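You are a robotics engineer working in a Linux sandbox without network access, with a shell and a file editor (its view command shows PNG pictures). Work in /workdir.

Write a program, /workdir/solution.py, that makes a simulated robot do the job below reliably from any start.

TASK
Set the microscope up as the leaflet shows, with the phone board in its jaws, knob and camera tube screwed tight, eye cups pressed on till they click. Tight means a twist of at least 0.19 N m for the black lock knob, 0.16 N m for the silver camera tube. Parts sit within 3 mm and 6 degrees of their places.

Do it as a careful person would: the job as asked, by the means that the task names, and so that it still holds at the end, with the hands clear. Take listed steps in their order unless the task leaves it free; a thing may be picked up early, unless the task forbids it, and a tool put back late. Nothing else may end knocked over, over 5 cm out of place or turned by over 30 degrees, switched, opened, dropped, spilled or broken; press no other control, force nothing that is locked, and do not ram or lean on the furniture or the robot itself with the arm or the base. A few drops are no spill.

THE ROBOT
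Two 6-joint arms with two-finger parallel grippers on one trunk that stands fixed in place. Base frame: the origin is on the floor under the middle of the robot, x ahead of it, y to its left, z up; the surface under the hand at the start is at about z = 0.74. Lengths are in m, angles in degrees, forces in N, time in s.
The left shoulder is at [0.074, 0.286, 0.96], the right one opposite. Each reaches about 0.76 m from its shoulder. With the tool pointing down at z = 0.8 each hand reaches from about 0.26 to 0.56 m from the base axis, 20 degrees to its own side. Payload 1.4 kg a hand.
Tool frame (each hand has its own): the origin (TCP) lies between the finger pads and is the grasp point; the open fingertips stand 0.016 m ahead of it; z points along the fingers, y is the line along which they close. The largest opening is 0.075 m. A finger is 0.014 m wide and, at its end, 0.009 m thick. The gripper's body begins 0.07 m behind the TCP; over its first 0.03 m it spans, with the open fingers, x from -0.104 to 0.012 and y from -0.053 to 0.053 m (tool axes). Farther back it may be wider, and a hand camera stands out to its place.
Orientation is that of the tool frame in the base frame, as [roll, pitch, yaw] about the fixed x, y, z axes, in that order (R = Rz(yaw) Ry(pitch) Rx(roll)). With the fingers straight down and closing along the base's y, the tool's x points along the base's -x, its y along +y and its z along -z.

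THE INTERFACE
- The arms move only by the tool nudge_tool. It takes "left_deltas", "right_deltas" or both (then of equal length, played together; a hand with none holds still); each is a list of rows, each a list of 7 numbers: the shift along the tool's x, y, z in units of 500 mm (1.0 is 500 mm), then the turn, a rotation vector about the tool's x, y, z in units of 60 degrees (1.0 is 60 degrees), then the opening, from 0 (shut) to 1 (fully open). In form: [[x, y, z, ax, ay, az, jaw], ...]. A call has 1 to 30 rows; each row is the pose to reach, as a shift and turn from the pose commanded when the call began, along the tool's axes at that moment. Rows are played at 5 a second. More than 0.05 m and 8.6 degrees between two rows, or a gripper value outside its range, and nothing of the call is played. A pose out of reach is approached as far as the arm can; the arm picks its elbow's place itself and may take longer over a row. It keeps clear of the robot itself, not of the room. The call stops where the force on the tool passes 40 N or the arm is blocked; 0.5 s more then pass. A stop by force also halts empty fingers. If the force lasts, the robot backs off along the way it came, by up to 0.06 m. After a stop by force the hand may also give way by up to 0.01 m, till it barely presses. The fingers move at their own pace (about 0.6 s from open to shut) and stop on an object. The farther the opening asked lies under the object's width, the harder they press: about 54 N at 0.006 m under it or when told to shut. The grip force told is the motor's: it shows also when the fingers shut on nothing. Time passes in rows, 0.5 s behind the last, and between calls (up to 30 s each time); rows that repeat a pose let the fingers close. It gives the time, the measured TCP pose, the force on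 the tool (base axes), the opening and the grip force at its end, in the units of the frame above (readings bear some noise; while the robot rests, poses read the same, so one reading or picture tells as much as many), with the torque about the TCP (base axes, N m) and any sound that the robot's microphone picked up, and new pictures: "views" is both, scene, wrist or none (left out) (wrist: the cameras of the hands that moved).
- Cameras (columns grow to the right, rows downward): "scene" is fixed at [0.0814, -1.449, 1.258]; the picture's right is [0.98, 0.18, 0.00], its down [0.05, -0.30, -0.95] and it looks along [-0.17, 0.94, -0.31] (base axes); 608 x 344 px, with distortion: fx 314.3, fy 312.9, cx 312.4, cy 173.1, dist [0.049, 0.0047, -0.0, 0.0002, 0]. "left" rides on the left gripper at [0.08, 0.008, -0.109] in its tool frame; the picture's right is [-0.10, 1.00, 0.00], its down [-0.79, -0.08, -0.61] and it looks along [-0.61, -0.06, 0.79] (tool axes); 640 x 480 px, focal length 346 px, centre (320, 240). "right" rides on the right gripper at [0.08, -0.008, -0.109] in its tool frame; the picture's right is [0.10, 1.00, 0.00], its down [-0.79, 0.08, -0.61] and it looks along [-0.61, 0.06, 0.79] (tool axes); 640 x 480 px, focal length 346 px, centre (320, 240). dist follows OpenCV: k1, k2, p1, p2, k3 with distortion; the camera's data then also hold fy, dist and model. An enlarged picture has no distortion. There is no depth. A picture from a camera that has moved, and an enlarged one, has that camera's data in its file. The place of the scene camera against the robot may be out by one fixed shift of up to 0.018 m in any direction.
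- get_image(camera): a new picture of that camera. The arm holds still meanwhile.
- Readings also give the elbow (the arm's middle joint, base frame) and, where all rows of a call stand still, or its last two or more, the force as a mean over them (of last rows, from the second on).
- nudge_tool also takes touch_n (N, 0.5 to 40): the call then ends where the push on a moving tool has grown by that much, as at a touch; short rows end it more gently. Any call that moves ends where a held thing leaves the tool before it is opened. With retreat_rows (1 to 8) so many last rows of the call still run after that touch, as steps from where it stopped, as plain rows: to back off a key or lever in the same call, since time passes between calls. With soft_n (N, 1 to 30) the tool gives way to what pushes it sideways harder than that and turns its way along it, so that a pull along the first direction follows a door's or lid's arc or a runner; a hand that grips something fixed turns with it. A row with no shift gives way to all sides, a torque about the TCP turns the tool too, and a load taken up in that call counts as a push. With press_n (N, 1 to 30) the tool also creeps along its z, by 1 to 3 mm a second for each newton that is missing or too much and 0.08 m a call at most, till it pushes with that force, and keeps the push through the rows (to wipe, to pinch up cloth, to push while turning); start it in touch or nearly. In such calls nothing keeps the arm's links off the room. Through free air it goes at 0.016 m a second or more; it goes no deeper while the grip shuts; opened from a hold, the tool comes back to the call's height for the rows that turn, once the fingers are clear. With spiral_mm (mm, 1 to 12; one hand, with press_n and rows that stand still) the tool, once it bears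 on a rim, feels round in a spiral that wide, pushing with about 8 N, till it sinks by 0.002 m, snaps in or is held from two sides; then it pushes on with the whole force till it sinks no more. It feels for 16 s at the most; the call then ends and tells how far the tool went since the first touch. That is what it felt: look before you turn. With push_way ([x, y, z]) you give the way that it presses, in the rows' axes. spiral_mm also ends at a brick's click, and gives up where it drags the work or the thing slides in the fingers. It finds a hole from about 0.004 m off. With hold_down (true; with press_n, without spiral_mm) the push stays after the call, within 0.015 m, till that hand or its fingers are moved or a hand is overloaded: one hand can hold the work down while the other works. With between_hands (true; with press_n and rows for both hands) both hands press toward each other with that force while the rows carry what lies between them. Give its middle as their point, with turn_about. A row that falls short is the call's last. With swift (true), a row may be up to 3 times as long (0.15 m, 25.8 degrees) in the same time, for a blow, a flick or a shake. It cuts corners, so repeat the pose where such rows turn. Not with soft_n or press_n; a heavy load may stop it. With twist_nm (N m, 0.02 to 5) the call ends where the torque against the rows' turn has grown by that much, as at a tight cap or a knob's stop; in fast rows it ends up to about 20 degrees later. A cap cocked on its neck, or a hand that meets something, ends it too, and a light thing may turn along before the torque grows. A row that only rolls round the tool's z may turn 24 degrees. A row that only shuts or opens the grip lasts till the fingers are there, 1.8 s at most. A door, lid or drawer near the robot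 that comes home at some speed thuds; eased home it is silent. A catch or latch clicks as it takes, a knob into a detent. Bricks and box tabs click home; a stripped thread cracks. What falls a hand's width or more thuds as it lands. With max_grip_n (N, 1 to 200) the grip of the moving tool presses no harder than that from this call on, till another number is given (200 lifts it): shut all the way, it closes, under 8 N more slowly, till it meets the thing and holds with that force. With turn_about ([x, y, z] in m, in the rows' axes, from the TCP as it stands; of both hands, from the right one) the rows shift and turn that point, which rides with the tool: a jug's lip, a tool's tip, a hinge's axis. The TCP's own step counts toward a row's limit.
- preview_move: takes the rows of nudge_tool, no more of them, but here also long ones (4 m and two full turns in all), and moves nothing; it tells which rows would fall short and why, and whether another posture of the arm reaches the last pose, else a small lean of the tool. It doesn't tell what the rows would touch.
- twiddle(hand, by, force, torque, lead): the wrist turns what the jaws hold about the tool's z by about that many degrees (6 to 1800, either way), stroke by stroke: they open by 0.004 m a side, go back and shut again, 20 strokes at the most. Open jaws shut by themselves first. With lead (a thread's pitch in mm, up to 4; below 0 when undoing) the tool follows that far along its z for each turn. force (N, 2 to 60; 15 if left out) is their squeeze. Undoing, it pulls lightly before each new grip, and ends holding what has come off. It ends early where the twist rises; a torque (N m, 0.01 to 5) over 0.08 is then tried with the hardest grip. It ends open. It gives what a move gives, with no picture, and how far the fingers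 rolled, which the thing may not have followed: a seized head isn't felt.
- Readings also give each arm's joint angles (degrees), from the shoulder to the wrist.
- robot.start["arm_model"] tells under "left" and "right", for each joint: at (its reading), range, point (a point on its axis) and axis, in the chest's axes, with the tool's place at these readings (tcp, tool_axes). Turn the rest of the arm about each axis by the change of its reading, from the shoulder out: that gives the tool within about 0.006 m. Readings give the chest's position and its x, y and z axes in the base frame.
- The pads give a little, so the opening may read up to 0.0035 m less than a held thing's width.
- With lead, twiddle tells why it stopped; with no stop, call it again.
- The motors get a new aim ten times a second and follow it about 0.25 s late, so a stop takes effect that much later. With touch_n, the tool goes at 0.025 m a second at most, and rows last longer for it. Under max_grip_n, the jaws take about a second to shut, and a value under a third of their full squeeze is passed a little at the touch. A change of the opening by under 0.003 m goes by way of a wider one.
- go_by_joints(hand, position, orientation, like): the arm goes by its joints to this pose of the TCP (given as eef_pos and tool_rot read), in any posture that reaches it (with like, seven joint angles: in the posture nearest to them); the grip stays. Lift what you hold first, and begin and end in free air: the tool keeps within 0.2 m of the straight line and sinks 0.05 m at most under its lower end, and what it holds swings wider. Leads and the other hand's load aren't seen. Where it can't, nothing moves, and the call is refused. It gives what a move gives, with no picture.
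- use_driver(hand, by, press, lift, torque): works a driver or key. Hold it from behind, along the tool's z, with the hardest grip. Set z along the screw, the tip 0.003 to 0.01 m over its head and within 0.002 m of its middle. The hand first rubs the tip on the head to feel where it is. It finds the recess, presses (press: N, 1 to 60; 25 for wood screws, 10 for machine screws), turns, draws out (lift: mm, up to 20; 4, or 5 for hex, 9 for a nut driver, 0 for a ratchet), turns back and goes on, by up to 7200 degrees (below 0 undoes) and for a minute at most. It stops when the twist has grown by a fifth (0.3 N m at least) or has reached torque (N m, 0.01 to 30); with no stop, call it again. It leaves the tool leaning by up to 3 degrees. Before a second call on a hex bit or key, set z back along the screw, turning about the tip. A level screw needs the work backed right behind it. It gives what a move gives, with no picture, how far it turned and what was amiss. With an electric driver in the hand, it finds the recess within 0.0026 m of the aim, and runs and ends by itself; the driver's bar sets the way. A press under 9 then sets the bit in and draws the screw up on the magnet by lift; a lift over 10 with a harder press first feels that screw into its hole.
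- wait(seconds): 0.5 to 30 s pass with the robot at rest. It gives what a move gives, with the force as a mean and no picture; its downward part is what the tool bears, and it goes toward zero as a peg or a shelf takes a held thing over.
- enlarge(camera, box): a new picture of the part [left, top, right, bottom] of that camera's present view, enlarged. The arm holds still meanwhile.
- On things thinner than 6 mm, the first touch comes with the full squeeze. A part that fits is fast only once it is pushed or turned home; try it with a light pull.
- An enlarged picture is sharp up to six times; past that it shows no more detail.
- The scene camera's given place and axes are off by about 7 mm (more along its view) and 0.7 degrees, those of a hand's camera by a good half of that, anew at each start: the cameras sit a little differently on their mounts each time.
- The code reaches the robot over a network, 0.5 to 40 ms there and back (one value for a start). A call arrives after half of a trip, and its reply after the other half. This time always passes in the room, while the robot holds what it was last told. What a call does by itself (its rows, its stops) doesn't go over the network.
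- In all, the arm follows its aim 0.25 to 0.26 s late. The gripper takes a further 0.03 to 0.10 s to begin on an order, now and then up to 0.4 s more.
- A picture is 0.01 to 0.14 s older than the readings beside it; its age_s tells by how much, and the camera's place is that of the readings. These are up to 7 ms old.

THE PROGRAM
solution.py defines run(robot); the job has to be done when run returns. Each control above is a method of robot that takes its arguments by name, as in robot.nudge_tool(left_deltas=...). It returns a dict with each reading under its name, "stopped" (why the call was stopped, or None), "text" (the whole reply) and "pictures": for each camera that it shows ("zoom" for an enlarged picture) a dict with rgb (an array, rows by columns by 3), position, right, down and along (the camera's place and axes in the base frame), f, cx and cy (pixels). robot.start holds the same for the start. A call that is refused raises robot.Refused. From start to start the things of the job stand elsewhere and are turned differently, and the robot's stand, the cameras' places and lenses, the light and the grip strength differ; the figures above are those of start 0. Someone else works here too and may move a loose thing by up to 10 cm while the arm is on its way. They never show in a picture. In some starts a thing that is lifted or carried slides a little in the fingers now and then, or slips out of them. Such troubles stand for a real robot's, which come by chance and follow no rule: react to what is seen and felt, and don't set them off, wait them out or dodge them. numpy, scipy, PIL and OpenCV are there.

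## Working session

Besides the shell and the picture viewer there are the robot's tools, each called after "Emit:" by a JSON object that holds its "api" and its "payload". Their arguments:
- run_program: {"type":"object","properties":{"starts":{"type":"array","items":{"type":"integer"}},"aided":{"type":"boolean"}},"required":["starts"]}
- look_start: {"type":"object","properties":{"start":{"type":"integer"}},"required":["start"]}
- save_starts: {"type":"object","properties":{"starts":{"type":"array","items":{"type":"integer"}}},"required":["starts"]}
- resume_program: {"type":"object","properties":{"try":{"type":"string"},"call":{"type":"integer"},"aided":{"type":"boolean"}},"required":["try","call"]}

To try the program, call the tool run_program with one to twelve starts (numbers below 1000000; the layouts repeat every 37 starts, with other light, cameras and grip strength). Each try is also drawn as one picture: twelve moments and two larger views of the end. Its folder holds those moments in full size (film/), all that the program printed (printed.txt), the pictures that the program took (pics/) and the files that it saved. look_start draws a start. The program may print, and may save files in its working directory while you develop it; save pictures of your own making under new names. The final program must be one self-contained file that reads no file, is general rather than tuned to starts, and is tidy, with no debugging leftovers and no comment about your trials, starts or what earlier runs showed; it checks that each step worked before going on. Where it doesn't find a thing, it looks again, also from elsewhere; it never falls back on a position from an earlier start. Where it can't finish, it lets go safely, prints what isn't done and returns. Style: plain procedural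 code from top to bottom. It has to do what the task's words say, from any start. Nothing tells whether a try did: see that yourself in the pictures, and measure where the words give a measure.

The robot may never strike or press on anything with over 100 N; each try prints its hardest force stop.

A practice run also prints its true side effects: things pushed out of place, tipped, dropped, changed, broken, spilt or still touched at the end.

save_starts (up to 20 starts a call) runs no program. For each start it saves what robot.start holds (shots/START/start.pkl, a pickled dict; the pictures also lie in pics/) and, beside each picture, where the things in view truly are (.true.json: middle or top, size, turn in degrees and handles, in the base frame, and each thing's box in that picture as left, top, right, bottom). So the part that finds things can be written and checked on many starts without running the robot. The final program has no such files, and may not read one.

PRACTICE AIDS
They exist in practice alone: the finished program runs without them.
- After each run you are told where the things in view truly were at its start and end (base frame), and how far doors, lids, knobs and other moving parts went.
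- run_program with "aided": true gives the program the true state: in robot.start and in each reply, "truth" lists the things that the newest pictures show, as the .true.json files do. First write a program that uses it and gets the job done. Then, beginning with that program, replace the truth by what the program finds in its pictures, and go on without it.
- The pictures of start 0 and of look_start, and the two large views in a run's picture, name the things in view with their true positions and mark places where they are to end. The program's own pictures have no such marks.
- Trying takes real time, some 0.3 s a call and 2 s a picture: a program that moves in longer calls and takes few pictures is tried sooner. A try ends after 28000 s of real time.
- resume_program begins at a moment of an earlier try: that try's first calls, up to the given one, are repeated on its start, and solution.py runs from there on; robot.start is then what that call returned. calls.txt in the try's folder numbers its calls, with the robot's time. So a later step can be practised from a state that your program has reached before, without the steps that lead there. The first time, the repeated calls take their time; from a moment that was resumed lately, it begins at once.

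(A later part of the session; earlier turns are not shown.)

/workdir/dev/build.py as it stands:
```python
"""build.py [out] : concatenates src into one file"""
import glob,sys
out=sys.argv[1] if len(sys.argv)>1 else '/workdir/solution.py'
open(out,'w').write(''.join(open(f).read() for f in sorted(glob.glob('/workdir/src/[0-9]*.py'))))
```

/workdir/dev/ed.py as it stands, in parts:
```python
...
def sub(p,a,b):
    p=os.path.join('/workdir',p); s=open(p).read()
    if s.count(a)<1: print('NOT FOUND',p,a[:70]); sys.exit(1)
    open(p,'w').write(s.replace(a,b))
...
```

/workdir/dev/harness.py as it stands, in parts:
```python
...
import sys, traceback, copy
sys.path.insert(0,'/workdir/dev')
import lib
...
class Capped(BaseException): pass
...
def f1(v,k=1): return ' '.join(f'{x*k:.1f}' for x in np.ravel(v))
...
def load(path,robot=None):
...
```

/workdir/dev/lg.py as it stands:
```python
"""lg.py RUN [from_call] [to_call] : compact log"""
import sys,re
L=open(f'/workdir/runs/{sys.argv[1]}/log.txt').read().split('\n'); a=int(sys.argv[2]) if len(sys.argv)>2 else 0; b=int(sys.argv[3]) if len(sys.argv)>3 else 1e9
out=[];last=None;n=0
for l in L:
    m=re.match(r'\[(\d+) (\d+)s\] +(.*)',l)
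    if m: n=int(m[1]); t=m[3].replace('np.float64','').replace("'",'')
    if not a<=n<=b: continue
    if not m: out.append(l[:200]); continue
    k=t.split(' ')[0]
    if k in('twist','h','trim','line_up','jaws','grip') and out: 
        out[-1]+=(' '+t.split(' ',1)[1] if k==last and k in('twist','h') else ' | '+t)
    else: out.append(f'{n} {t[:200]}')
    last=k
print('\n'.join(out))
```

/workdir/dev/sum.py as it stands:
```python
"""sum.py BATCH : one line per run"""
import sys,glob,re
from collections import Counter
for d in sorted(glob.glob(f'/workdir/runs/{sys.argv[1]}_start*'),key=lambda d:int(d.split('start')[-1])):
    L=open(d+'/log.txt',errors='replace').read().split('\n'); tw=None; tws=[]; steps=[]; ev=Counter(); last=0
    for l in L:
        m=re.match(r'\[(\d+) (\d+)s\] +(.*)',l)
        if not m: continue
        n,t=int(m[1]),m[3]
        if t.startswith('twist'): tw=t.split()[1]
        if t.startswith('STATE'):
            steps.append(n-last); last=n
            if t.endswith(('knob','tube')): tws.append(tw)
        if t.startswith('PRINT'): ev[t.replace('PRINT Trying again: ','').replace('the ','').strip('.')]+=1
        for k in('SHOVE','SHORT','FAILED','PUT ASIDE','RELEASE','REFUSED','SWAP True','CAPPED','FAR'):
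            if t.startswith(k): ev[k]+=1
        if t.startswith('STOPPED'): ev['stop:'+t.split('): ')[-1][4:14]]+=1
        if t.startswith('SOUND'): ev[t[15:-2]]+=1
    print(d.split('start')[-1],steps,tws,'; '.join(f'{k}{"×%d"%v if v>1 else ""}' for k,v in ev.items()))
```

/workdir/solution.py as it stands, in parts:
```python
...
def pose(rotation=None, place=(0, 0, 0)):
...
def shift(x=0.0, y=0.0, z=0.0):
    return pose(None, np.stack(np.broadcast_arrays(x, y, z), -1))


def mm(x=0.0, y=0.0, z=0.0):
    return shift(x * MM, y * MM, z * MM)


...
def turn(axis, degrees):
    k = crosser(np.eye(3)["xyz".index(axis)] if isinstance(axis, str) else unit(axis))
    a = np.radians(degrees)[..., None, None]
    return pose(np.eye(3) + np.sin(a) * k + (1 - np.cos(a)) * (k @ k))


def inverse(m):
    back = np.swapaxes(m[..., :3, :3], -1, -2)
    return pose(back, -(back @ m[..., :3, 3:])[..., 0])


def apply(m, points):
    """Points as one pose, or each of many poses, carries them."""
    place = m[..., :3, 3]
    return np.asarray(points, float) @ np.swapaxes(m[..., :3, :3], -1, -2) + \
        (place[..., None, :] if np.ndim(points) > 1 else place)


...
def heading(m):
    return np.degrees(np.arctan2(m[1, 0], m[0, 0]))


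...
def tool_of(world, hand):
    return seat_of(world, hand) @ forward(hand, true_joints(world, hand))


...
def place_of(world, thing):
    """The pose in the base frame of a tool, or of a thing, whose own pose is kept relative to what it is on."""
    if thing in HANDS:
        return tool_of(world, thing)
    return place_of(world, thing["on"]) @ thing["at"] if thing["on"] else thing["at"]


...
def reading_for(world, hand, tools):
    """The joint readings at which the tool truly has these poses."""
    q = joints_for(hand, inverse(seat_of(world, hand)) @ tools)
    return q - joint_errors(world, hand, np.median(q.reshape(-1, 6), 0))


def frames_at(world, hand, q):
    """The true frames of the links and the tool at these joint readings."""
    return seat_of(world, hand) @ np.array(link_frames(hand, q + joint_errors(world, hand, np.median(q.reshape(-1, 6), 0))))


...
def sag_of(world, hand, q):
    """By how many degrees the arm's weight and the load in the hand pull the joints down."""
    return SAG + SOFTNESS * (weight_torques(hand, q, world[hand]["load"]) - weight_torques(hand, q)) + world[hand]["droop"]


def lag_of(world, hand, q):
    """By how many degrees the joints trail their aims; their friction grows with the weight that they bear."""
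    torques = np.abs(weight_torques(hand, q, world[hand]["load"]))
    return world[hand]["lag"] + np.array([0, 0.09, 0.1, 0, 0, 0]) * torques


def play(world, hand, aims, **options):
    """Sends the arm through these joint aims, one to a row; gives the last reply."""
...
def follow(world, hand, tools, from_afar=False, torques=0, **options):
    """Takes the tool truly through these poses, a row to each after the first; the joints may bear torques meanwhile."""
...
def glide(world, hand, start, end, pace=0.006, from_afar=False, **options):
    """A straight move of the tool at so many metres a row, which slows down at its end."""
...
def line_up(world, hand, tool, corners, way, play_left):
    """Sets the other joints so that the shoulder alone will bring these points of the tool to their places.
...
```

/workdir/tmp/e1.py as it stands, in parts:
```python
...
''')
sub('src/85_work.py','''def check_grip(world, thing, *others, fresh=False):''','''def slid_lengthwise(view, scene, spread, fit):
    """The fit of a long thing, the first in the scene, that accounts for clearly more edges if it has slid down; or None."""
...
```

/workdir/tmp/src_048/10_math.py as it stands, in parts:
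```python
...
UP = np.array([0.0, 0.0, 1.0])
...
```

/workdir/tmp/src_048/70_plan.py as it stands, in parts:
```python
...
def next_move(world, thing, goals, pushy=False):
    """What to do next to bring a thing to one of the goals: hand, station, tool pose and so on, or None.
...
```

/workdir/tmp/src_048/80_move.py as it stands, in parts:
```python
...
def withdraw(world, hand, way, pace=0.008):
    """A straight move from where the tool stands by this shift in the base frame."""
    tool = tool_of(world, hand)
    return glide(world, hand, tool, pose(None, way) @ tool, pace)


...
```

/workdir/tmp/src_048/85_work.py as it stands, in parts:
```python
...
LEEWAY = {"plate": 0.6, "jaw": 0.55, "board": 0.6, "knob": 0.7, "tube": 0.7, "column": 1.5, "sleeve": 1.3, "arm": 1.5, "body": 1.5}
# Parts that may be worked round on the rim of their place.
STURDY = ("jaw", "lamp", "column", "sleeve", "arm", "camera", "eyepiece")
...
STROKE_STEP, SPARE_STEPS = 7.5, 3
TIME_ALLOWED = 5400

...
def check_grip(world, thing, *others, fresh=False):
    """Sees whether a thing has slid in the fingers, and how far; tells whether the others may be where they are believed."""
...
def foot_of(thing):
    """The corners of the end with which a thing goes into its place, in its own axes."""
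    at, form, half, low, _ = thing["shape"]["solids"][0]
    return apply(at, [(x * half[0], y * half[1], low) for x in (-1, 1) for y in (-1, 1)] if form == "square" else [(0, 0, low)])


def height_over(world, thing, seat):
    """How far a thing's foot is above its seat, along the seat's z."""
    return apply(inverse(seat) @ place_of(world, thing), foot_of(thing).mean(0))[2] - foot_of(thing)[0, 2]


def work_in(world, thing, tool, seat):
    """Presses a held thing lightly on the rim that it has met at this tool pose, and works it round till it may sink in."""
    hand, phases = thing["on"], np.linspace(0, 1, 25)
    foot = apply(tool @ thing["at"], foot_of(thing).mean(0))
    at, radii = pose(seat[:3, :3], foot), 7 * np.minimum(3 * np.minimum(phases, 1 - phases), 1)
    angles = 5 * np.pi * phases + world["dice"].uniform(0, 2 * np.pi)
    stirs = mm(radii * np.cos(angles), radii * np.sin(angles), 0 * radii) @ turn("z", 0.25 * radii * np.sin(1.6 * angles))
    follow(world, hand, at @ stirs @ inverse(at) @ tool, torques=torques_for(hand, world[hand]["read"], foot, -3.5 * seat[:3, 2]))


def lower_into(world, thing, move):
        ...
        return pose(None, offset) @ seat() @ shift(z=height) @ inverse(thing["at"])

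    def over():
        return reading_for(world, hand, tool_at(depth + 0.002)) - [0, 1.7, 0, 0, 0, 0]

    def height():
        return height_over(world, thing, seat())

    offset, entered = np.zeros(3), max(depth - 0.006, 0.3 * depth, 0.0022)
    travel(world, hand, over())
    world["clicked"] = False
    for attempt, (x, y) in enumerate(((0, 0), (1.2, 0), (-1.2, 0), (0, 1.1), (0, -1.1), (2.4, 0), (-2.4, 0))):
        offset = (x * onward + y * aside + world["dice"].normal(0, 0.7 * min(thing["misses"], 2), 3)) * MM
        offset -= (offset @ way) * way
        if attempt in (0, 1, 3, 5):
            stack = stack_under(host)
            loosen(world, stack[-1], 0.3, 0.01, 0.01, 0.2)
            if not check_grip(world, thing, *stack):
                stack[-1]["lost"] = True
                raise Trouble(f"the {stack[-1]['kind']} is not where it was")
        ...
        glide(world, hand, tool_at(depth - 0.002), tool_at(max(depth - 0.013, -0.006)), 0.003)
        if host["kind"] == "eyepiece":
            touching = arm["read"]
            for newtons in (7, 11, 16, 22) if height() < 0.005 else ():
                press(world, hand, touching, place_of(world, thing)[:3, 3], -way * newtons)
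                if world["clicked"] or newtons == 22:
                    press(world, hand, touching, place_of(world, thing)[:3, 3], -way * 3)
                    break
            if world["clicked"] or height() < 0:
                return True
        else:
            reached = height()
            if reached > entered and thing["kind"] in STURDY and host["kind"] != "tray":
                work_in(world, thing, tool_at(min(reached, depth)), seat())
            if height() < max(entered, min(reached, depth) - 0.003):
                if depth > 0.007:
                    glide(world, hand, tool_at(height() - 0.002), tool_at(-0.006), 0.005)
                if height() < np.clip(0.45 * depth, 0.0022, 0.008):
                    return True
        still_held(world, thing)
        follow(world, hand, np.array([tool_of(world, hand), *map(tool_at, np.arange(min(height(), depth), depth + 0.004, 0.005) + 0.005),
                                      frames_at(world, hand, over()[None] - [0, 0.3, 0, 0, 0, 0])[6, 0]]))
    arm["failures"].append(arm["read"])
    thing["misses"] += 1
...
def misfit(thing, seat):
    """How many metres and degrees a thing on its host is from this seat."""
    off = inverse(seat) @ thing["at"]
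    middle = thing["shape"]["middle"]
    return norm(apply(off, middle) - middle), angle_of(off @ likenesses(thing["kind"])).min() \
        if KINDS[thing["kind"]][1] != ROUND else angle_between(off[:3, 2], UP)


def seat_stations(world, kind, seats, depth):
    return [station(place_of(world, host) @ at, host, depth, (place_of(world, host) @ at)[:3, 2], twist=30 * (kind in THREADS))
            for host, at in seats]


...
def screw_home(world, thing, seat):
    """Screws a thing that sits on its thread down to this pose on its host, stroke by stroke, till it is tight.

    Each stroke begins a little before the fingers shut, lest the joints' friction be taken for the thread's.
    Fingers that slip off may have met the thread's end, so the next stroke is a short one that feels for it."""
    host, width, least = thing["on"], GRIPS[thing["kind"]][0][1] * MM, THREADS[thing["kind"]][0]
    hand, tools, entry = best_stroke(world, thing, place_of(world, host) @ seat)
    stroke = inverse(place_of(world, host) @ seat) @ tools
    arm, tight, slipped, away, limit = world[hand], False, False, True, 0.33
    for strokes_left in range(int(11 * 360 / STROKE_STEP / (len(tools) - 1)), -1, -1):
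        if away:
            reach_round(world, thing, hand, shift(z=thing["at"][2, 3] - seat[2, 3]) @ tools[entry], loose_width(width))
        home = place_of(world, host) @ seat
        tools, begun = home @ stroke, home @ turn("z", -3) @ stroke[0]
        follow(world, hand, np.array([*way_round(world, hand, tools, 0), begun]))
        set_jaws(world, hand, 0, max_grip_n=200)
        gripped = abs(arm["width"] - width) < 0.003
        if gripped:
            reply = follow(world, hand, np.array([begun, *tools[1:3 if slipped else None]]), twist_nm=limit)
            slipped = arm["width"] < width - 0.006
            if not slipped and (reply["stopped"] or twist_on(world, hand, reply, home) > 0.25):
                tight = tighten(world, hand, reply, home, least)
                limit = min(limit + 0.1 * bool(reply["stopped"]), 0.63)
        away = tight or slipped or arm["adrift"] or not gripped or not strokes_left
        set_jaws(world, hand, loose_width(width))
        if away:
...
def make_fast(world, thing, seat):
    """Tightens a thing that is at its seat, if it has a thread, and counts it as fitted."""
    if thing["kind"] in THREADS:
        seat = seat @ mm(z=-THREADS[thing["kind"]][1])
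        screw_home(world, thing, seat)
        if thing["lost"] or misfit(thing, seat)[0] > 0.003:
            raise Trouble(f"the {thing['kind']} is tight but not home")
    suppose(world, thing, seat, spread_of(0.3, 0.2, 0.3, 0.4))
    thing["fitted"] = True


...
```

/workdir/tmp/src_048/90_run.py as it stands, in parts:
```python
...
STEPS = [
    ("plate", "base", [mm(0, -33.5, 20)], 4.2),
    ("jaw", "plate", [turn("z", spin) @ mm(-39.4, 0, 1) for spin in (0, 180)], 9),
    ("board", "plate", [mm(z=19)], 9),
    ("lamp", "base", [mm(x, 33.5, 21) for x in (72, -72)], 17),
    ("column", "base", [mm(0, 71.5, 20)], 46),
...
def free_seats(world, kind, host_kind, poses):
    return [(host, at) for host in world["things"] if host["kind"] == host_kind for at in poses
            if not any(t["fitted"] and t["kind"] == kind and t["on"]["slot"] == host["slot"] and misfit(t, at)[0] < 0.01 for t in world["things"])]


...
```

```bash
cd /workdir; python - <<'E'
import pickle,numpy as np,glob,subprocess,re,collections
C={'knob':collections.Counter(),'tube':collections.Counter()}
for run in sorted(glob.glob('runs/04[678]_start*')):
    name=run.split('/')[1]
    if name=='048_start75': continue
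    o=subprocess.run(['python','dev/lg.py',name],capture_output=True,text=True).stdout.splitlines()
    R=pickle.load(open(run+'/rec.pkl','rb'))
    for k in C:
        i=[j for j,l in enumerate(o) if 'STATE' in l and 'after '+k in l]
        if i:
            a=int([l for l in o[:i[0]] if 'STROKE' in l][-1].split()[0]); b=int(o[i[0]].split()[0])
            for r in R:
                if a<=r[0]<=b and r[7]<.044: C[k][round(r[7]*2e3)/2]+=1
for k in C: print(k,sorted(C[k].items()))
E
python - <<'E'
import sys; sys.path.insert(0,'/workdir/dev')
from ed import *
p='src/85_work.py'
sub(p,'''def work_in(world, thing, tool, seat):
    """Presses a held thing lightly on the rim that it has met at this tool pose, and works it round till it may sink in."""''','''def work_in(world, thing, tool, seat, reach):
    """Presses a held thing lightly on the rim that it has met at this tool pose, and works it so many millimetres round."""''')
sub(p,'pose(seat[:3, :3], foot), 7 * np.minimum','pose(seat[:3, :3], foot), reach * np.minimum')
sub(p,'work_in(world, thing, tool_at(min(reached, depth)), seat())','work_in(world, thing, tool_at(min(reached, depth)), seat(), 7)')
sub(p,'''    Fingers that slip off may have met the thread's end, so the next stroke is a short one that feels for it."""''','''    Fingers that slip off may have met the thread's end, so the next stroke is a short one that feels for it.
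    Fingers that stay too far open have caught on what is under the thing, so the next strokes are higher."""''')
sub(p,'arm, tight, slipped, away, limit = world[hand], False, False, True, 0.33','arm, tight, slipped, away, limit, rise = world[hand], False, False, True, 0.33, 0.0')
sub(p,'''        home = place_of(world, host) @ seat
        tools, begun''','''        home = place_of(world, host) @ seat @ shift(z=rise)
        tools, begun''')
sub(p,'''        gripped = abs(arm["width"] - width) < 0.003
''','''        gripped = -0.003 < arm["width"] - width < 0.0015
        rise = np.clip(rise + 0.002 * (not gripped) * np.sign(arm["width"] - width), 0, 0.006)
''')
sub(p,'''        if thing["lost"] or misfit(thing, seat)[0] > 0.003:
''','''        if thing["lost"] or misfit(thing, seat)[0] > min(0.0018 + 0.0003 * thing["misses"], 0.003):
            thing["misses"] += 1
''')
E
cat > dev/exp_knob.py <<'E'
from harness import *
def prep(w):
    T={t['kind']:t for t in w['things']}; thing,host=T['knob'],T['column']; hand=thing['on']; arm=w[hand]
    check_grip(w,thing,host,T['base'])
    so=inverse(place_of(w,host))@place_of(w,thing); so[:3,3]=0; so[:3,:3]=turn('z',heading(so))[:3,:3]; so=mm(z=152)@so
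    depth=.002; way=place_of(w,host)[:3,2]
    def seat(): return place_of(w,host)@so
    def pos(): return f1((inverse(seat())@place_of(w,thing))[:3,3],1e3)
    offs=[(0,0),(1.5,0),(0,1.5),(-1.5,0),(0,-1.5),(2.5,0),(0,2.5),(-2.5,0),(0,-2.5)]
    for k,((dx,dy),reach) in enumerate([(o,r) for r in (2.5,4) for o in offs]):
        def tool_at(h): return seat()@mm(dx,dy)@shift(z=h)@inverse(thing['at'])
        def over(): return reading_for(w,hand,tool_at(depth+.002))-[0,1.7,0,0,0,0]
        shoulder,_=line_up(w,hand,tool_at(depth),apply(thing['at'],foot_of(thing)),way,.0007)
        aim=arm['read']-sag_of(w,hand,arm['read']); steps=np.arange(arm['read'][1],shoulder+.5,.4)[1:]-arm['read'][1]
        play(w,hand,[aim+np.eye(6)[1]*(lag_of(w,hand,arm['read'])[1]+s) for s in [0,*steps]]); a=pos()
        glide(w,hand,tool_at(0),tool_at(-.006),.003); b=pos()
        work_in(w,thing,tool_at(min(height_over(w,thing,seat()),depth)),seat(),reach); c=pos()
        glide(w,hand,tool_at(0),tool_at(-.006),.003); d=pos()
        print('TRIAL',dx,dy,reach,'|',a,'|',b,'|',c,'|',d)
        follow(w,hand,np.array([tool_of(w,hand),tool_at(.005),tool_at(.01),frames_at(w,hand,over()[None]-[0,.3,0,0,0,0])[6,0]]))
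        if k%6==5: check_grip(w,thing,host,T['base'])
E
printf "import sys; sys.path.insert(0,'/workdir/dev')\nimport harness, exp_knob\ndef run(robot): harness.main(robot,state='runs/048_start81/v630.pkl',first=7,last=8,prep=exp_knob.prep,cap=1200)\n" > solution.py; python -c "
import sys; sys.path.insert(0,'/workdir/dev'); import exp_knob, harness; print(exp_knob.work_in, exp_knob.mm)"; sed -n '/^def load/,/^def /p' dev/harness.py
```

```text
knob [(35.5, 9), (36.0, 520), (36.5, 440), (37.0, 124), (37.5, 2), (39.5, 1)]
tube [(31.5, 35), (32.0, 196), (32.5, 285), (33.0, 85)]
<function work_in at 0x7fcd4f955620> <function mm at 0x7fcd4fb4c180>
def load(path,robot=None):
    if os.path.basename(path)[0]=='v':
        import show
        v,w=show.load_view(path.split('/')[-2],os.path.basename(path)[1:-4]); n=v['n']
        study(w,v,[t for t in w['things'] if t['on'] and not t['fitted']])
    else: n,w=pickle.load(open(path,'rb'))
    w['robot']=robot or type('R',(),{'Refused':KeyError}); w.setdefault('clicked',False); w.setdefault('leads',[]); w.setdefault('clock',0.); [(t.setdefault('score',1),t.setdefault('shoves',0),t.setdefault('left at',[]),t.setdefault('misses',0),t.setdefault('confirmed',False)) for t in w['things']]; w.setdefault('dice',np.random.default_rng(0))
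    for t in w['things']: t['shape']=shape_of(t['kind'])
    if 'edge' not in w:
        w['edge']=(min(apply(place_of(w,t),t['shape']['points'])[:,0].min() for t in present(w))-.008,0); w['right end']=min(middle_of(w,t)[1] for t in present(w))-.01
    for h in HANDS:
        w[h]['adrift']=w[h]['adrift'] or np.abs(w[h]['read']-PARK).max()<5
        if np.ndim(w[h]['load'])==0: w[h].update(load=(w[h]['load'],0,0,0),droop=np.zeros(6))
    return n,w
def wrap(name,after=None,before=None):
```

Emit:
{"api": "resume_program", "payload": {"try": "048_start81", "call": 630}}

```text
start 81: the program ran to its end; ended at 1619 s after 0 calls; force stops 0; side effects: ms knob is still touched; picture: runs/049_start81/film.png
truly, at the start (base frame, m): microscope base middle [0.453, -0.15, 0.773], turned -90.0 degrees; white stage plate middle [0.397, -0.328, 0.745], turned -70.0 degrees; brown board jaw middle [0.364, 0.261, 0.753], turned 15.0 degrees; spot lamp middle [0.433, 0.277, 0.749], turned 110.0 degrees; brown board jaw middle [0.538, 0.34, 0.753], turned -162.0 degrees; spot lamp middle [0.369, -0.022, 0.749], turned -10.0 degrees; green phone board middle [0.412, -0.485, 0.754], turned -68.0 degrees; square column middle [0.623, 0.055, 0.817], turned 134.0 degrees; black spacer sleeve middle [0.652, -0.173, 0.764], turned 152.0 degrees; blue focus arm middle [0.554, -0.512, 0.765], turned 49.0 degrees; binocular body middle [0.529, -0.35, 0.802], turned -166.0 degrees; eyepiece middle [0.335, 0.099, 0.766], turned 137.0 degrees; eyepiece middle [0.472, 0.339, 0.766], turned 30.0 degrees; red eyepiece camera middle [0.63, 0.215, 0.768], turned 45.0 degrees; black lock knob middle [0.423, -0.582, 0.749], turned 108.0 degrees; rubber eye cup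 middle [0.388, 0.395, 0.747], turned -91.0 degrees
truly, at the end (base frame, m): microscope base middle [0.453, -0.15, 0.773], turned -90.0 degrees; white stage plate middle [0.42, -0.15, 0.765], turned 90.0 degrees; brown board jaw middle [0.42, -0.189, 0.775], turned -90.0 degrees; spot lamp middle [0.556, 0.204, 0.759], turned 169.0 degrees; brown board jaw middle [0.421, -0.111, 0.775], turned 90.0 degrees; spot lamp middle [0.528, 0.193, 0.759], turned 172.0 degrees; green phone board middle [0.421, -0.15, 0.781], turned -90.0 degrees; square column middle [0.525, -0.15, 0.837], turned 90.0 degrees; black spacer sleeve middle [0.525, -0.15, 0.83], turned -90.0 degrees; blue focus arm middle [0.466, -0.149, 0.879], turned -90.0 degrees; binocular body middle [0.529, -0.35, 0.802], turned -166.0 degrees; eyepiece middle [0.335, 0.099, 0.766], turned 137.0 degrees; eyepiece middle [0.472, 0.339, 0.766], turned 30.0 degrees; red eyepiece camera middle [0.706, 0.227, 0.768], turned 44.0 degrees; black lock knob middle [0.507, -0.158, 0.921], turned -173.0 degrees; rubber eye cup middle [0.388, 0.395, 0.747], turned -91.0 degrees
CAPPED
```

```bash
cd /workdir; grep -n "CAP\b\|T0" dev/harness.py | head; sed -i 's/,cap=1200/,cap=1e9/' solution.py; cat solution.py; python dev/lg.py 048_start81 | grep -i "lamp" | tail -12 | cut -c1-140
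```

```text
8:CAP=[1e9]
15:            if time.time()-T0>CAP[0]: raise Capped()
27:R=None; T0=time.time()
29:    with open('log.txt','a') as f: print(f"[{R.n if R else 0} {time.time()-T0:.0f}s]",*a,file=f)
100:    CAP[0]=cap
import sys; sys.path.insert(0,'/workdir/dev')
import harness, exp_knob
def run(robot): harness.main(robot,state='runs/048_start81/v630.pkl',first=7,last=8,prep=exp_knob.prep,cap=1e9)
464 look lamp 0.51/2.5 [-2.8 2.0 -5.6 | 6.5 -0.5 0.3]
464 MOVE lamp (left, (6.28), 548.6 220.7 rest 6, tilt, 52, -2.8 61.7 62.3 55.4 35.6 -85.9)
466 look lamp 0.55/2.2 [2.1 -0.3 2.1 | -0.1 0.2 0.1]
470 look tray 0.74/2.8 [3.1 2.1 1.7 | 0.1 -0.0 -1.2] ; lamp 0.53/1.8 [0.3 -0.6 -1.2 | -1.0 -0.2 -0.2]
470 MOVE lamp (left, (5.63), 554.3 59.9 rest 0, tilt, 46, 32.6 46.8 92.2 -3.2 110.3 29.8) | grip (0.53, slid, 1.0) | grip (0.54, slid, 1.1)
479 look lamp 0.53/1.6 [0.5 0.4 -5.4 | 1.8 -0.4 0.1]
479 MOVE lamp (right, (0.87), 554.8 59.6 rest 1, tilt, 47, 39.6 63.3 61.8 18.8 118.0 29.1)
484 look lamp 0.57/1.0 [-0.0 0.2 -0.2 | 0.3 -0.2 -0.1]
490 look tray 0.95/1.0 [1.0 -0.2 0.5 | -0.1 0.0 0.0] ; lamp 0.52/1.3 [0.2 1.4 1.0 | -0.1 -0.6 0.2]
490 MOVE lamp (right, (0.25), goal, tilt, 45, 12.4 28.2 125.4 -15.1 98.3 8.4) | grip (0.59, slid, 1.3) | grip (0.60, slid, 1.3)
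499 look lamp 0.60/1.5 [-0.7 -0.1 -2.0 | -0.8 0.2 -0.2]
499 STATE s4 after lamp
```

Emit:
{"api": "resume_program", "payload": {"try": "048_start81", "call": 630}}

```text
start 81: the program ran to its end; ended at 2114 s after 224 calls; force stops 0; side effects: none; picture: runs/050_start81/film.png
truly, at the start (base frame, m): microscope base middle [0.453, -0.15, 0.773], turned -90.0 degrees; white stage plate middle [0.397, -0.328, 0.745], turned -70.0 degrees; brown board jaw middle [0.364, 0.261, 0.753], turned 15.0 degrees; spot lamp middle [0.433, 0.277, 0.749], turned 110.0 degrees; brown board jaw middle [0.538, 0.34, 0.753], turned -162.0 degrees; spot lamp middle [0.369, -0.022, 0.749], turned -10.0 degrees; green phone board middle [0.412, -0.485, 0.754], turned -68.0 degrees; square column middle [0.623, 0.055, 0.817], turned 134.0 degrees; black spacer sleeve middle [0.652, -0.173, 0.764], turned 152.0 degrees; blue focus arm middle [0.554, -0.512, 0.765], turned 49.0 degrees; binocular body middle [0.529, -0.35, 0.802], turned -166.0 degrees; eyepiece middle [0.335, 0.099, 0.766], turned 137.0 degrees; eyepiece middle [0.472, 0.339, 0.766], turned 30.0 degrees; red eyepiece camera middle [0.63, 0.215, 0.768], turned 45.0 degrees; black lock knob middle [0.423, -0.582, 0.749], turned 108.0 degrees; rubber eye cup middle [0.388, 0.395, 0.747], turned -91.0 degrees
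truly, at the end (base frame, m): microscope base middle [0.454, -0.15, 0.773], turned -90.0 degrees; white stage plate middle [0.42, -0.15, 0.765], turned 90.0 degrees; brown board jaw middle [0.42, -0.189, 0.775], turned -90.0 degrees; spot lamp middle [0.556, 0.204, 0.759], turned 169.0 degrees; brown board jaw middle [0.421, -0.111, 0.775], turned 90.0 degrees; spot lamp middle [0.528, 0.193, 0.759], turned 172.0 degrees; green phone board middle [0.421, -0.15, 0.781], turned -90.0 degrees; black spacer sleeve middle [0.525, -0.15, 0.83], turned -91.0 degrees; blue focus arm middle [0.465, -0.15, 0.879], turned -91.0 degrees; binocular body middle [0.529, -0.35, 0.802], turned -166.0 degrees; eyepiece middle [0.335, 0.099, 0.766], turned 137.0 degrees; eyepiece middle [0.472, 0.339, 0.766], turned 30.0 degrees; red eyepiece camera middle [0.706, 0.227, 0.768], turned 44.0 degrees; black lock knob middle [0.525, -0.15, 0.914], turned 109.0 degrees; rubber eye cup middle [0.388, 0.395, 0.747], turned -91.0 degrees; rubber eye cup middle [0.656, -0.086, 0.747], turned 167.0 degrees
TRIAL 0 0 2.5 | 1.3 -0.7 2.5 | 1.0 -0.9 1.5 | -0.4 -1.0 1.2 | 0.9 -0.7 1.7
TRIAL 1.5 0 2.5 | 0.1 0.3 4.5 | 3.1 -1.2 2.3 | 1.4 -2.3 1.6 | 2.4 -1.9 2.2
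TRIAL 0 1.5 2.5 | 0.6 1.9 1.7 | 2.1 0.0 2.1 | 1.3 0.1 1.8 | 2.3 0.6 2.0
TRIAL -1.5 0 2.5 | -2.5 0.9 0.3 | -2.4 2.0 0.9 | -3.1 0.9 0.4 | -2.7 1.4 0.6
TRIAL 0 -1.5 2.5 | 1.8 -0.6 2.0 | 2.3 -1.9 2.3 | 2.1 -0.5 1.4 | 1.3 -2.1 2.3
TRIAL 2.5 0 2.5 | 3.0 0.7 4.5 | 3.9 0.2 2.1 | 2.9 -0.5 1.9 | 3.6 -0.5 2.3
TRIAL 0 2.5 2.5 | 1.9 2.1 2.6 | -0.2 2.4 0.3 | -1.6 0.5 -0.2 | -0.6 2.4 0.3
TRIAL -2.5 0 2.5 | -3.7 1.9 2.0 | -2.2 1.2 0.7 | -1.2 2.1 0.4 | -1.4 1.3 0.3
TRIAL 0 -2.5 2.5 | 1.3 -2.9 2.5 | 1.6 -2.2 1.8 | 2.6 -1.2 1.5 | 1.5 -2.8 1.8
TRIAL 0 0 4 | -0.4 0.5 0.5 | -0.6 0.5 0.5 | -0.5 1.8 0.1 | -0.7 1.3 0.3
TRIAL 1.5 0 4 | 3.2 -0.2 1.8 | 4.0 -0.3 1.8 | 3.9 0.6 1.7 | 3.5 -0.6 1.9
TRIAL 0 1.5 4 | 0.6 2.6 1.4 | -1.0 1.8 0.6 | -0.7 2.9 0.4 | -0.7 1.6 0.5
TRIAL -1.5 0 4 | -0.7 -0.2 4.2 | -1.4 0.9 0.1 | -2.6 0.1 0.2 | -1.9 0.3 0.2
TRIAL 0 -1.5 4 | -0.0 -0.9 2.8 | 2.0 -2.7 1.5 | 1.0 -2.7 1.6 | 1.9 -2.7 1.8
TRIAL 2.5 0 4 | 2.8 0.1 4.3 | 3.9 -0.4 2.3 | 4.6 0.3 1.8 | 4.4 -0.6 2.2
TRIAL 0 2.5 4 | 0.8 1.8 4.4 | 1.9 1.4 1.9 | 0.7 0.8 1.6 | 2.3 1.3 1.8
TRIAL -2.5 0 4 | -2.1 0.9 0.5 | -2.7 1.1 0.5 | -3.2 0.5 0.3 | -2.2 0.5 0.2
TRIAL 0 -2.5 4 | 1.3 -1.6 1.9 | 1.5 -1.8 1.9 | 1.7 -0.7 1.8 | 1.2 -2.6 1.6
```

```bash
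cd /workdir; python - <<'E'
import sys; sys.path.insert(0,'/workdir/dev')
from ed import *
p='src/85_work.py'
sub(p,'''def work_in(world, thing, tool, seat, reach):
    """Presses a held thing lightly on the rim that it has met at this tool pose, and works it so many millimetres round."""''','''def work_in(world, thing, tool, seat):
    """Presses a held thing lightly on the rim that it has met at this tool pose, and works it round till it may sink in."""''')
sub(p,'pose(seat[:3, :3], foot), reach * np.minimum','pose(seat[:3, :3], foot), 7 * np.minimum')
sub(p,'work_in(world, thing, tool_at(min(reached, depth)), seat(), 7)','work_in(world, thing, tool_at(min(reached, depth)), seat())')
sub(p,'''# Parts that may be worked round''','''# How many millimetres ahead of and beside its first aim a part is tried in turn. The knob sinks so little onto its stud
# that only a landing well off it may tell how high the stud's top is.
AIMS = ((0, 0), (1.2, 0), (-1.2, 0), (0, 1.1), (0, -1.1), (2.4, 0), (-2.4, 0))
STUD_AIMS = ((0, 0), (3, 0), (-2.2, 0), (0, 1.8), (0, -1.8), (0, 0), (1.2, 0))
# Parts that may be worked round''')
sub(p,'''    offset, entered = np.zeros(3), max(depth - 0.006, 0.3 * depth, 0.0022)
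''','''    offset, entered = np.zeros(3), max(depth - 0.006, 0.3 * depth, 0.0022)
    on_stud, highest = (thing["kind"], host["kind"]) == ("knob", "column"), 0.0
''')
sub(p,'enumerate(((0, 0), (1.2, 0), (-1.2, 0), (0, 1.1), (0, -1.1), (2.4, 0), (-2.4, 0))):','enumerate(STUD_AIMS if on_stud else AIMS):')
sub(p,'''            if world["clicked"] or height() < 0:
                return True
        else:
''','''            if world["clicked"] or height() < 0:
                return True
        elif on_stud:
            if height() < min(max(highest - 0.0011, 0.0011 + 0.0005 * thing["misses"]), entered):
                return True
            highest = max(highest, height())
        else:
''')
sub(p,'TIME_ALLOWED = 5400','TIME_ALLOWED = 3600')
E
cat > dev/exp_knob.py <<'E'
from harness import *
import harness
def prep(w):
    T={t['kind']:t for t in w['things']}; thing,host=T['knob'],T['column']; hand=thing['on']
    G=harness.G
    for k in range(3):
        goals=seat_stations(w,'knob',free_seats(w,*STEPS[7][:3]),.002)
        move=next_move(w,thing,goals); n=harness.R.n
        ok=G['lower_into'](w,thing,move)
        print('TRIAL',ok,harness.R.n-n,f1((inverse(place_of(w,host)@mm(z=152))@place_of(w,thing))[:3,3],1e3))
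        withdraw(w,hand,.02*UP)
    raise Capped()
E
sed -n 8,26p dev/harness.py | cut -c1-220; python dev/sum.py 048 | cut -c1-150
```

```text
CAP=[1e9]
class Wrap:
    def __init__(s,r,n=0): s.r=r; s.n=n; s.start=r.start; s.Refused=r.Refused; s.last=None; s.truth={}; s.rec=[]
    def __getattr__(s,k):
        f=getattr(s.r,k)
        def g(**kw):
            s.n+=1
            if time.time()-T0>CAP[0]: raise Capped()
            try: r=f(**kw)
            except s.r.Refused as e: say('REFUSED',k,str(e)[:200]); raise
            s.last=r
            for t in r.get('truth') or []: s.truth[t['name'],len([1 for u in r['truth'][:r['truth'].index(t)] if u['name']==t['name']])]=t
            if r.get('stopped'): say('STOPPED',r['stopped'][:90])
            far=[l for l in r['text'].split('\n') if 'out of reach' in l]
            if far: say('SHORT',far[0][40:200])
            snd=[l for l in r['text'].split('\n') if 'sound' in l.lower() or 'heard' in l.lower()]
            if snd: say('SOUND',snd)
            return r
        return g
73 [89, 20, 65, 20, 181, 47, 36, 19, 107, 30, 77, 23, 53, 80] ['0.59', '0.45'] FAR×3; sleeve is not where it was; knob is not where it was; stop:torqu
74 [87, 22, 92, 33, 93, 35, 16, 15, 105, 23, 76, 18, 41, 39] ['0.59', '0.42'] SHORT; stop:torque gre×2; FAR; body is not where it was; snap×2
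75 [109, 32, 52, 16, 295, 37, 16, 19, 459, 17, 92, 16, 36, 47] ['0.60', '0.56'] fingers did not get round lamp; lamp did not go in; RELEASE; PUT ASIDE
77 [77, 18, 70, 19, 94, 17, 33, 17, 99, 115, 67, 19, 42, 36] ['0.60', '0.56'] PUT ASIDE; stop:torque gre×2; SHOVE×6; no way was found to bring body to
78 [91, 32, 97, 25, 71, 18, 22, 17, 110, 36, 78, 18, 37, 73] ['0.52', '0.63'] knob is not where it was; stop:torque gre×2; body is not where it was; s
79 [77, 21, 213, 31, 123, 17, 21, 19, 106, 18, 69, 20, 39, 36] ['0.61', '0.50'] SHOVE×2; fingers did not get round jaw×3; fingers did not close on jaw
80 [82, 33, 50, 81, 100, 17, 21, 18, 101, 17, 63, 17, 37, 67] ['0.52', '0.46'] SHOVE; stop:torque gre; snap×2
81 [93, 20, 104, 54, 228, 77, 16, 30, 40, 18, 72, 22, 37] [None, '0.48'] fingers did not get round jaw×2; lamp did not go in; PUT ASIDE×2; cup is not 
83 [87, 15, 48, 16, 109, 33, 17, 22, 101, 17, 79, 18, 36, 33] ['0.51', '0.44'] stop:force on t; fingers did not get round arm; stop:torque gre×2; snap
84 [89, 56, 80, 32, 132, 18, 18, 16, 101, 30, 76, 19, 69, 68] ['0.51', '0.61'] stop:held thing×3; plate left fingers; FAR; arm found no free way; base
86 [147, 27, 39, 19, 101, 18, 35, 18, 111, 44, 84, 18, 57, 118] ['0.74', '0.42'] stop:torque gre×2; body is not where it was; FAR×2; snap×2
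88 [88, 34, 185, 41, 118, 35, 17, 16, 103, 16, 60, 17, 38, 40] ['0.59', '0.46'] SHOVE×4; SHORT×3; FAR×2; PUT ASIDE×2; stop:torque gre×2; snap×2
```

Emit:
{"api": "resume_program", "payload": {"try": "048_start81", "call": 630}}

```text
start 81: the program ran to its end; ended at 1711 s after 60 calls; force stops 0; side effects: ms knob is still touched; picture: runs/051_start81/film.png
truly, at the start (base frame, m): microscope base middle [0.453, -0.15, 0.773], turned -90.0 degrees; white stage plate middle [0.397, -0.328, 0.745], turned -70.0 degrees; brown board jaw middle [0.364, 0.261, 0.753], turned 15.0 degrees; spot lamp middle [0.433, 0.277, 0.749], turned 110.0 degrees; brown board jaw middle [0.538, 0.34, 0.753], turned -162.0 degrees; spot lamp middle [0.369, -0.022, 0.749], turned -10.0 degrees; green phone board middle [0.412, -0.485, 0.754], turned -68.0 degrees; square column middle [0.623, 0.055, 0.817], turned 134.0 degrees; black spacer sleeve middle [0.652, -0.173, 0.764], turned 152.0 degrees; blue focus arm middle [0.554, -0.512, 0.765], turned 49.0 degrees; binocular body middle [0.529, -0.35, 0.802], turned -166.0 degrees; eyepiece middle [0.335, 0.099, 0.766], turned 137.0 degrees; eyepiece middle [0.472, 0.339, 0.766], turned 30.0 degrees; red eyepiece camera middle [0.63, 0.215, 0.768], turned 45.0 degrees; black lock knob middle [0.423, -0.582, 0.749], turned 108.0 degrees; rubber eye cup middle [0.388, 0.395, 0.747], turned -91.0 degrees
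truly, at the end (base frame, m): microscope base middle [0.453, -0.15, 0.773], turned -90.0 degrees; white stage plate middle [0.42, -0.15, 0.765], turned 90.0 degrees; brown board jaw middle [0.42, -0.189, 0.775], turned -90.0 degrees; spot lamp middle [0.556, 0.204, 0.759], turned 169.0 degrees; brown board jaw middle [0.421, -0.111, 0.775], turned 90.0 degrees; spot lamp middle [0.528, 0.193, 0.759], turned 172.0 degrees; green phone board middle [0.421, -0.15, 0.781], turned -90.0 degrees; square column middle [0.525, -0.151, 0.837], turned 90.0 degrees; black spacer sleeve middle [0.525, -0.151, 0.83], turned -90.0 degrees; blue focus arm middle [0.465, -0.151, 0.879], turned -90.0 degrees; binocular body middle [0.529, -0.35, 0.802], turned -166.0 degrees; eyepiece middle [0.335, 0.099, 0.766], turned 137.0 degrees; eyepiece middle [0.472, 0.339, 0.766], turned 30.0 degrees; red eyepiece camera middle [0.706, 0.227, 0.768], turned 44.0 degrees; black lock knob middle [0.523, -0.152, 0.931], turned -173.0 degrees; rubber eye cup middle [0.388, 0.395, 0.747], turned -91.0 degrees
TRIAL True 19 1.2 -2.6 0.8
TRIAL True 21 0.7 -2.2 0.2
TRIAL True 17 -0.0 -2.4 0.6
CAPPED
```

```bash
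cd /workdir; for r in runs/04[678]_start*; do echo -n "$(tail -1 $r/calls.txt | cut -d' ' -f2) "; done; echo; cp -r src tmp/src_final; python dev/build.py; wc solution.py; sed -n 1,32p solution.py; grep -n -i -E "trial|start [0-9]|earlier|debug|pickle|open\(|imwrite|truth|layout|batch|TODO" solution.py; grep -n "print(" solution.py; python - <<'E'
import ast,builtins,symtable
src=open('/workdir/solution.py').read()
ns={}; exec(compile(src,'solution.py','exec'),ns)
top=symtable.symtable(src,'s','exec'); bad=set(); used=set()
def walk(t):
    for s in t.get_symbols():
        if s.is_referenced() and (s.is_global() or t is top):
            used.add(s.get_name())
            if s.get_name() not in ns and not hasattr(builtins,s.get_name()): bad.add((t.get_name(),s.get_name()))
    for c in t.get_children(): walk(c)
walk(top); print('undefined',bad); print('unused',[k for k in ns if k not in used and not k.startswith('__')])
print('longest line',max(map(len,src.splitlines())))
E
cat dev/build_logged.py | head -30
```

```text
1944.2 2165.6 1932.2 1841.3 1823.7 1920.0 1620.8 1544.2 1718.4 2670.8 1348.1 1627.4 2058.7 2142.1 1719.4 2116.4 2868.0 1605.9 1959.2 1752.7 2253.0 1732.4 2358.5 1733.5 2233.4 1831.9 2952.1 1985.3 1948.4 2213.2 1874.8 3097.1 1579.8 2227.0 2133.2 2352.2 
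  2943  20299 157313 solution.py
import functools
import itertools

import cv2
import numpy as np
from scipy.spatial import ConvexHull
from scipy.spatial.transform import Rotation

# ----------------------------------------------------------------------------------------------
# Poses (4 x 4 matrices, metres) and the arms' kinematics (degrees)
# ----------------------------------------------------------------------------------------------

MM = 0.001
TABLE = 0.74
UP = np.array([0.0, 0.0, 1.0])
HANDS = ("left", "right")
SIDE = {"left": 1, "right": -1}
JOINT_LOW = np.array([-100.0, -87.8, 26.0, -87.8, 17.0, -117.8])
JOINT_HIGH = np.array([100.0, 117.8, 174.8, 87.8, 163.0, 117.8])
UPPER_ARM, FOREARM, WRIST_LINK = 0.264, np.array([0.245, 0.0, 0.06]), 0.074
WRIST_TO_TCP = np.array([0.1663, 0.0, -0.044])
NO_LOAD = (0.0, 0.0, 0.0, 0.0)


def norm(v):
    return np.sqrt(np.einsum("...i,...i", v, v))


def unit(v):
    v = np.asarray(v, float)
    return v / np.maximum(norm(v), 1e-12)[..., None]

1387:    """Learns from earlier pictures where these things are, and then places those pictures' cameras anew."""
1783:    held, prices, batch = thing["on"] in HANDS, np.tile(grip_prices, 2), 60
1800:        unsure, batch = order[~links["sure"][order]], min(2 * batch, 1000)
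1801:        unsure = np.r_[unsure[k[unsure] <= ends][:batch], unsure[k[unsure] > ends][:batch // 2]]
2918:            print(f"Trying again: {trouble}.")
2930:                print(f"While clearing the {hand} hand: {trouble}.")
2940:        print(f"Giving up: {trouble}.")
2943:    print(f"Not fitted: {', '.join(missing)}." if missing else "The microscope is set up.")
undefined {('top', 'ends'), ('top', 'y'), ('top', 'x'), ('top', 'name'), ('top', 'side'), ('top', 'line'), ('top', 'price'), ('top', 'width'), ('top', 'spin'), ('top', 'z'), ('top', 'index')}
unused ['run']
longest line 156
"""build_logged.py "args" : one self-contained file with the logging hooks"""
import glob,sys,re
src=''.join(open(f).read() for f in sorted(glob.glob('/workdir/src/[0-9]*.py')))
h=open('/workdir/dev/harness.py').read()
h=h[h.index('class Capped'):]
head='import os; os.environ["OMP_NUM_THREADS"]="1"; os.environ["OPENBLAS_NUM_THREADS"]="1"\nimport sys, traceback, copy, pickle, time\n'
open('/workdir/solution.py','w').write(head+src+'\n\nG=globals(); NAME={}; show_print=print\n'+h.replace("; print(","; show_print(").replace(": print(",": show_print(")+f'\ndef run(robot): main(robot,{sys.argv[1]})\n')
```

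```bash
cd /workdir; python - <<'E'
import sys; sys.path.insert(0,'/workdir/dev')
from ed import *
sub('src/10_math.py','import itertools\n\nimport cv2','import itertools\nimport os\n\nos.environ.update(OMP_NUM_THREADS="1", OPENBLAS_NUM_THREADS="1")  # the matrices are small, so more threads only cost time\n\nimport cv2')
E
python dev/build.py; rm -rf tmp/src_final; cp -r src tmp/src_final; cp solution.py tmp/solution_final.py; head -10 solution.py; python -c "
import solution; print(solution.TIME_ALLOWED, solution.run)"; rm -rf __pycache__
```

```text
import functools
import itertools
import os

os.environ.update(OMP_NUM_THREADS="1", OPENBLAS_NUM_THREADS="1")  # the matrices are small, so more threads only cost time

import cv2
import numpy as np
from scipy.spatial import ConvexHull
from scipy.spatial.transform import Rotation
3600 <function run at 0x7f4160835940>
```

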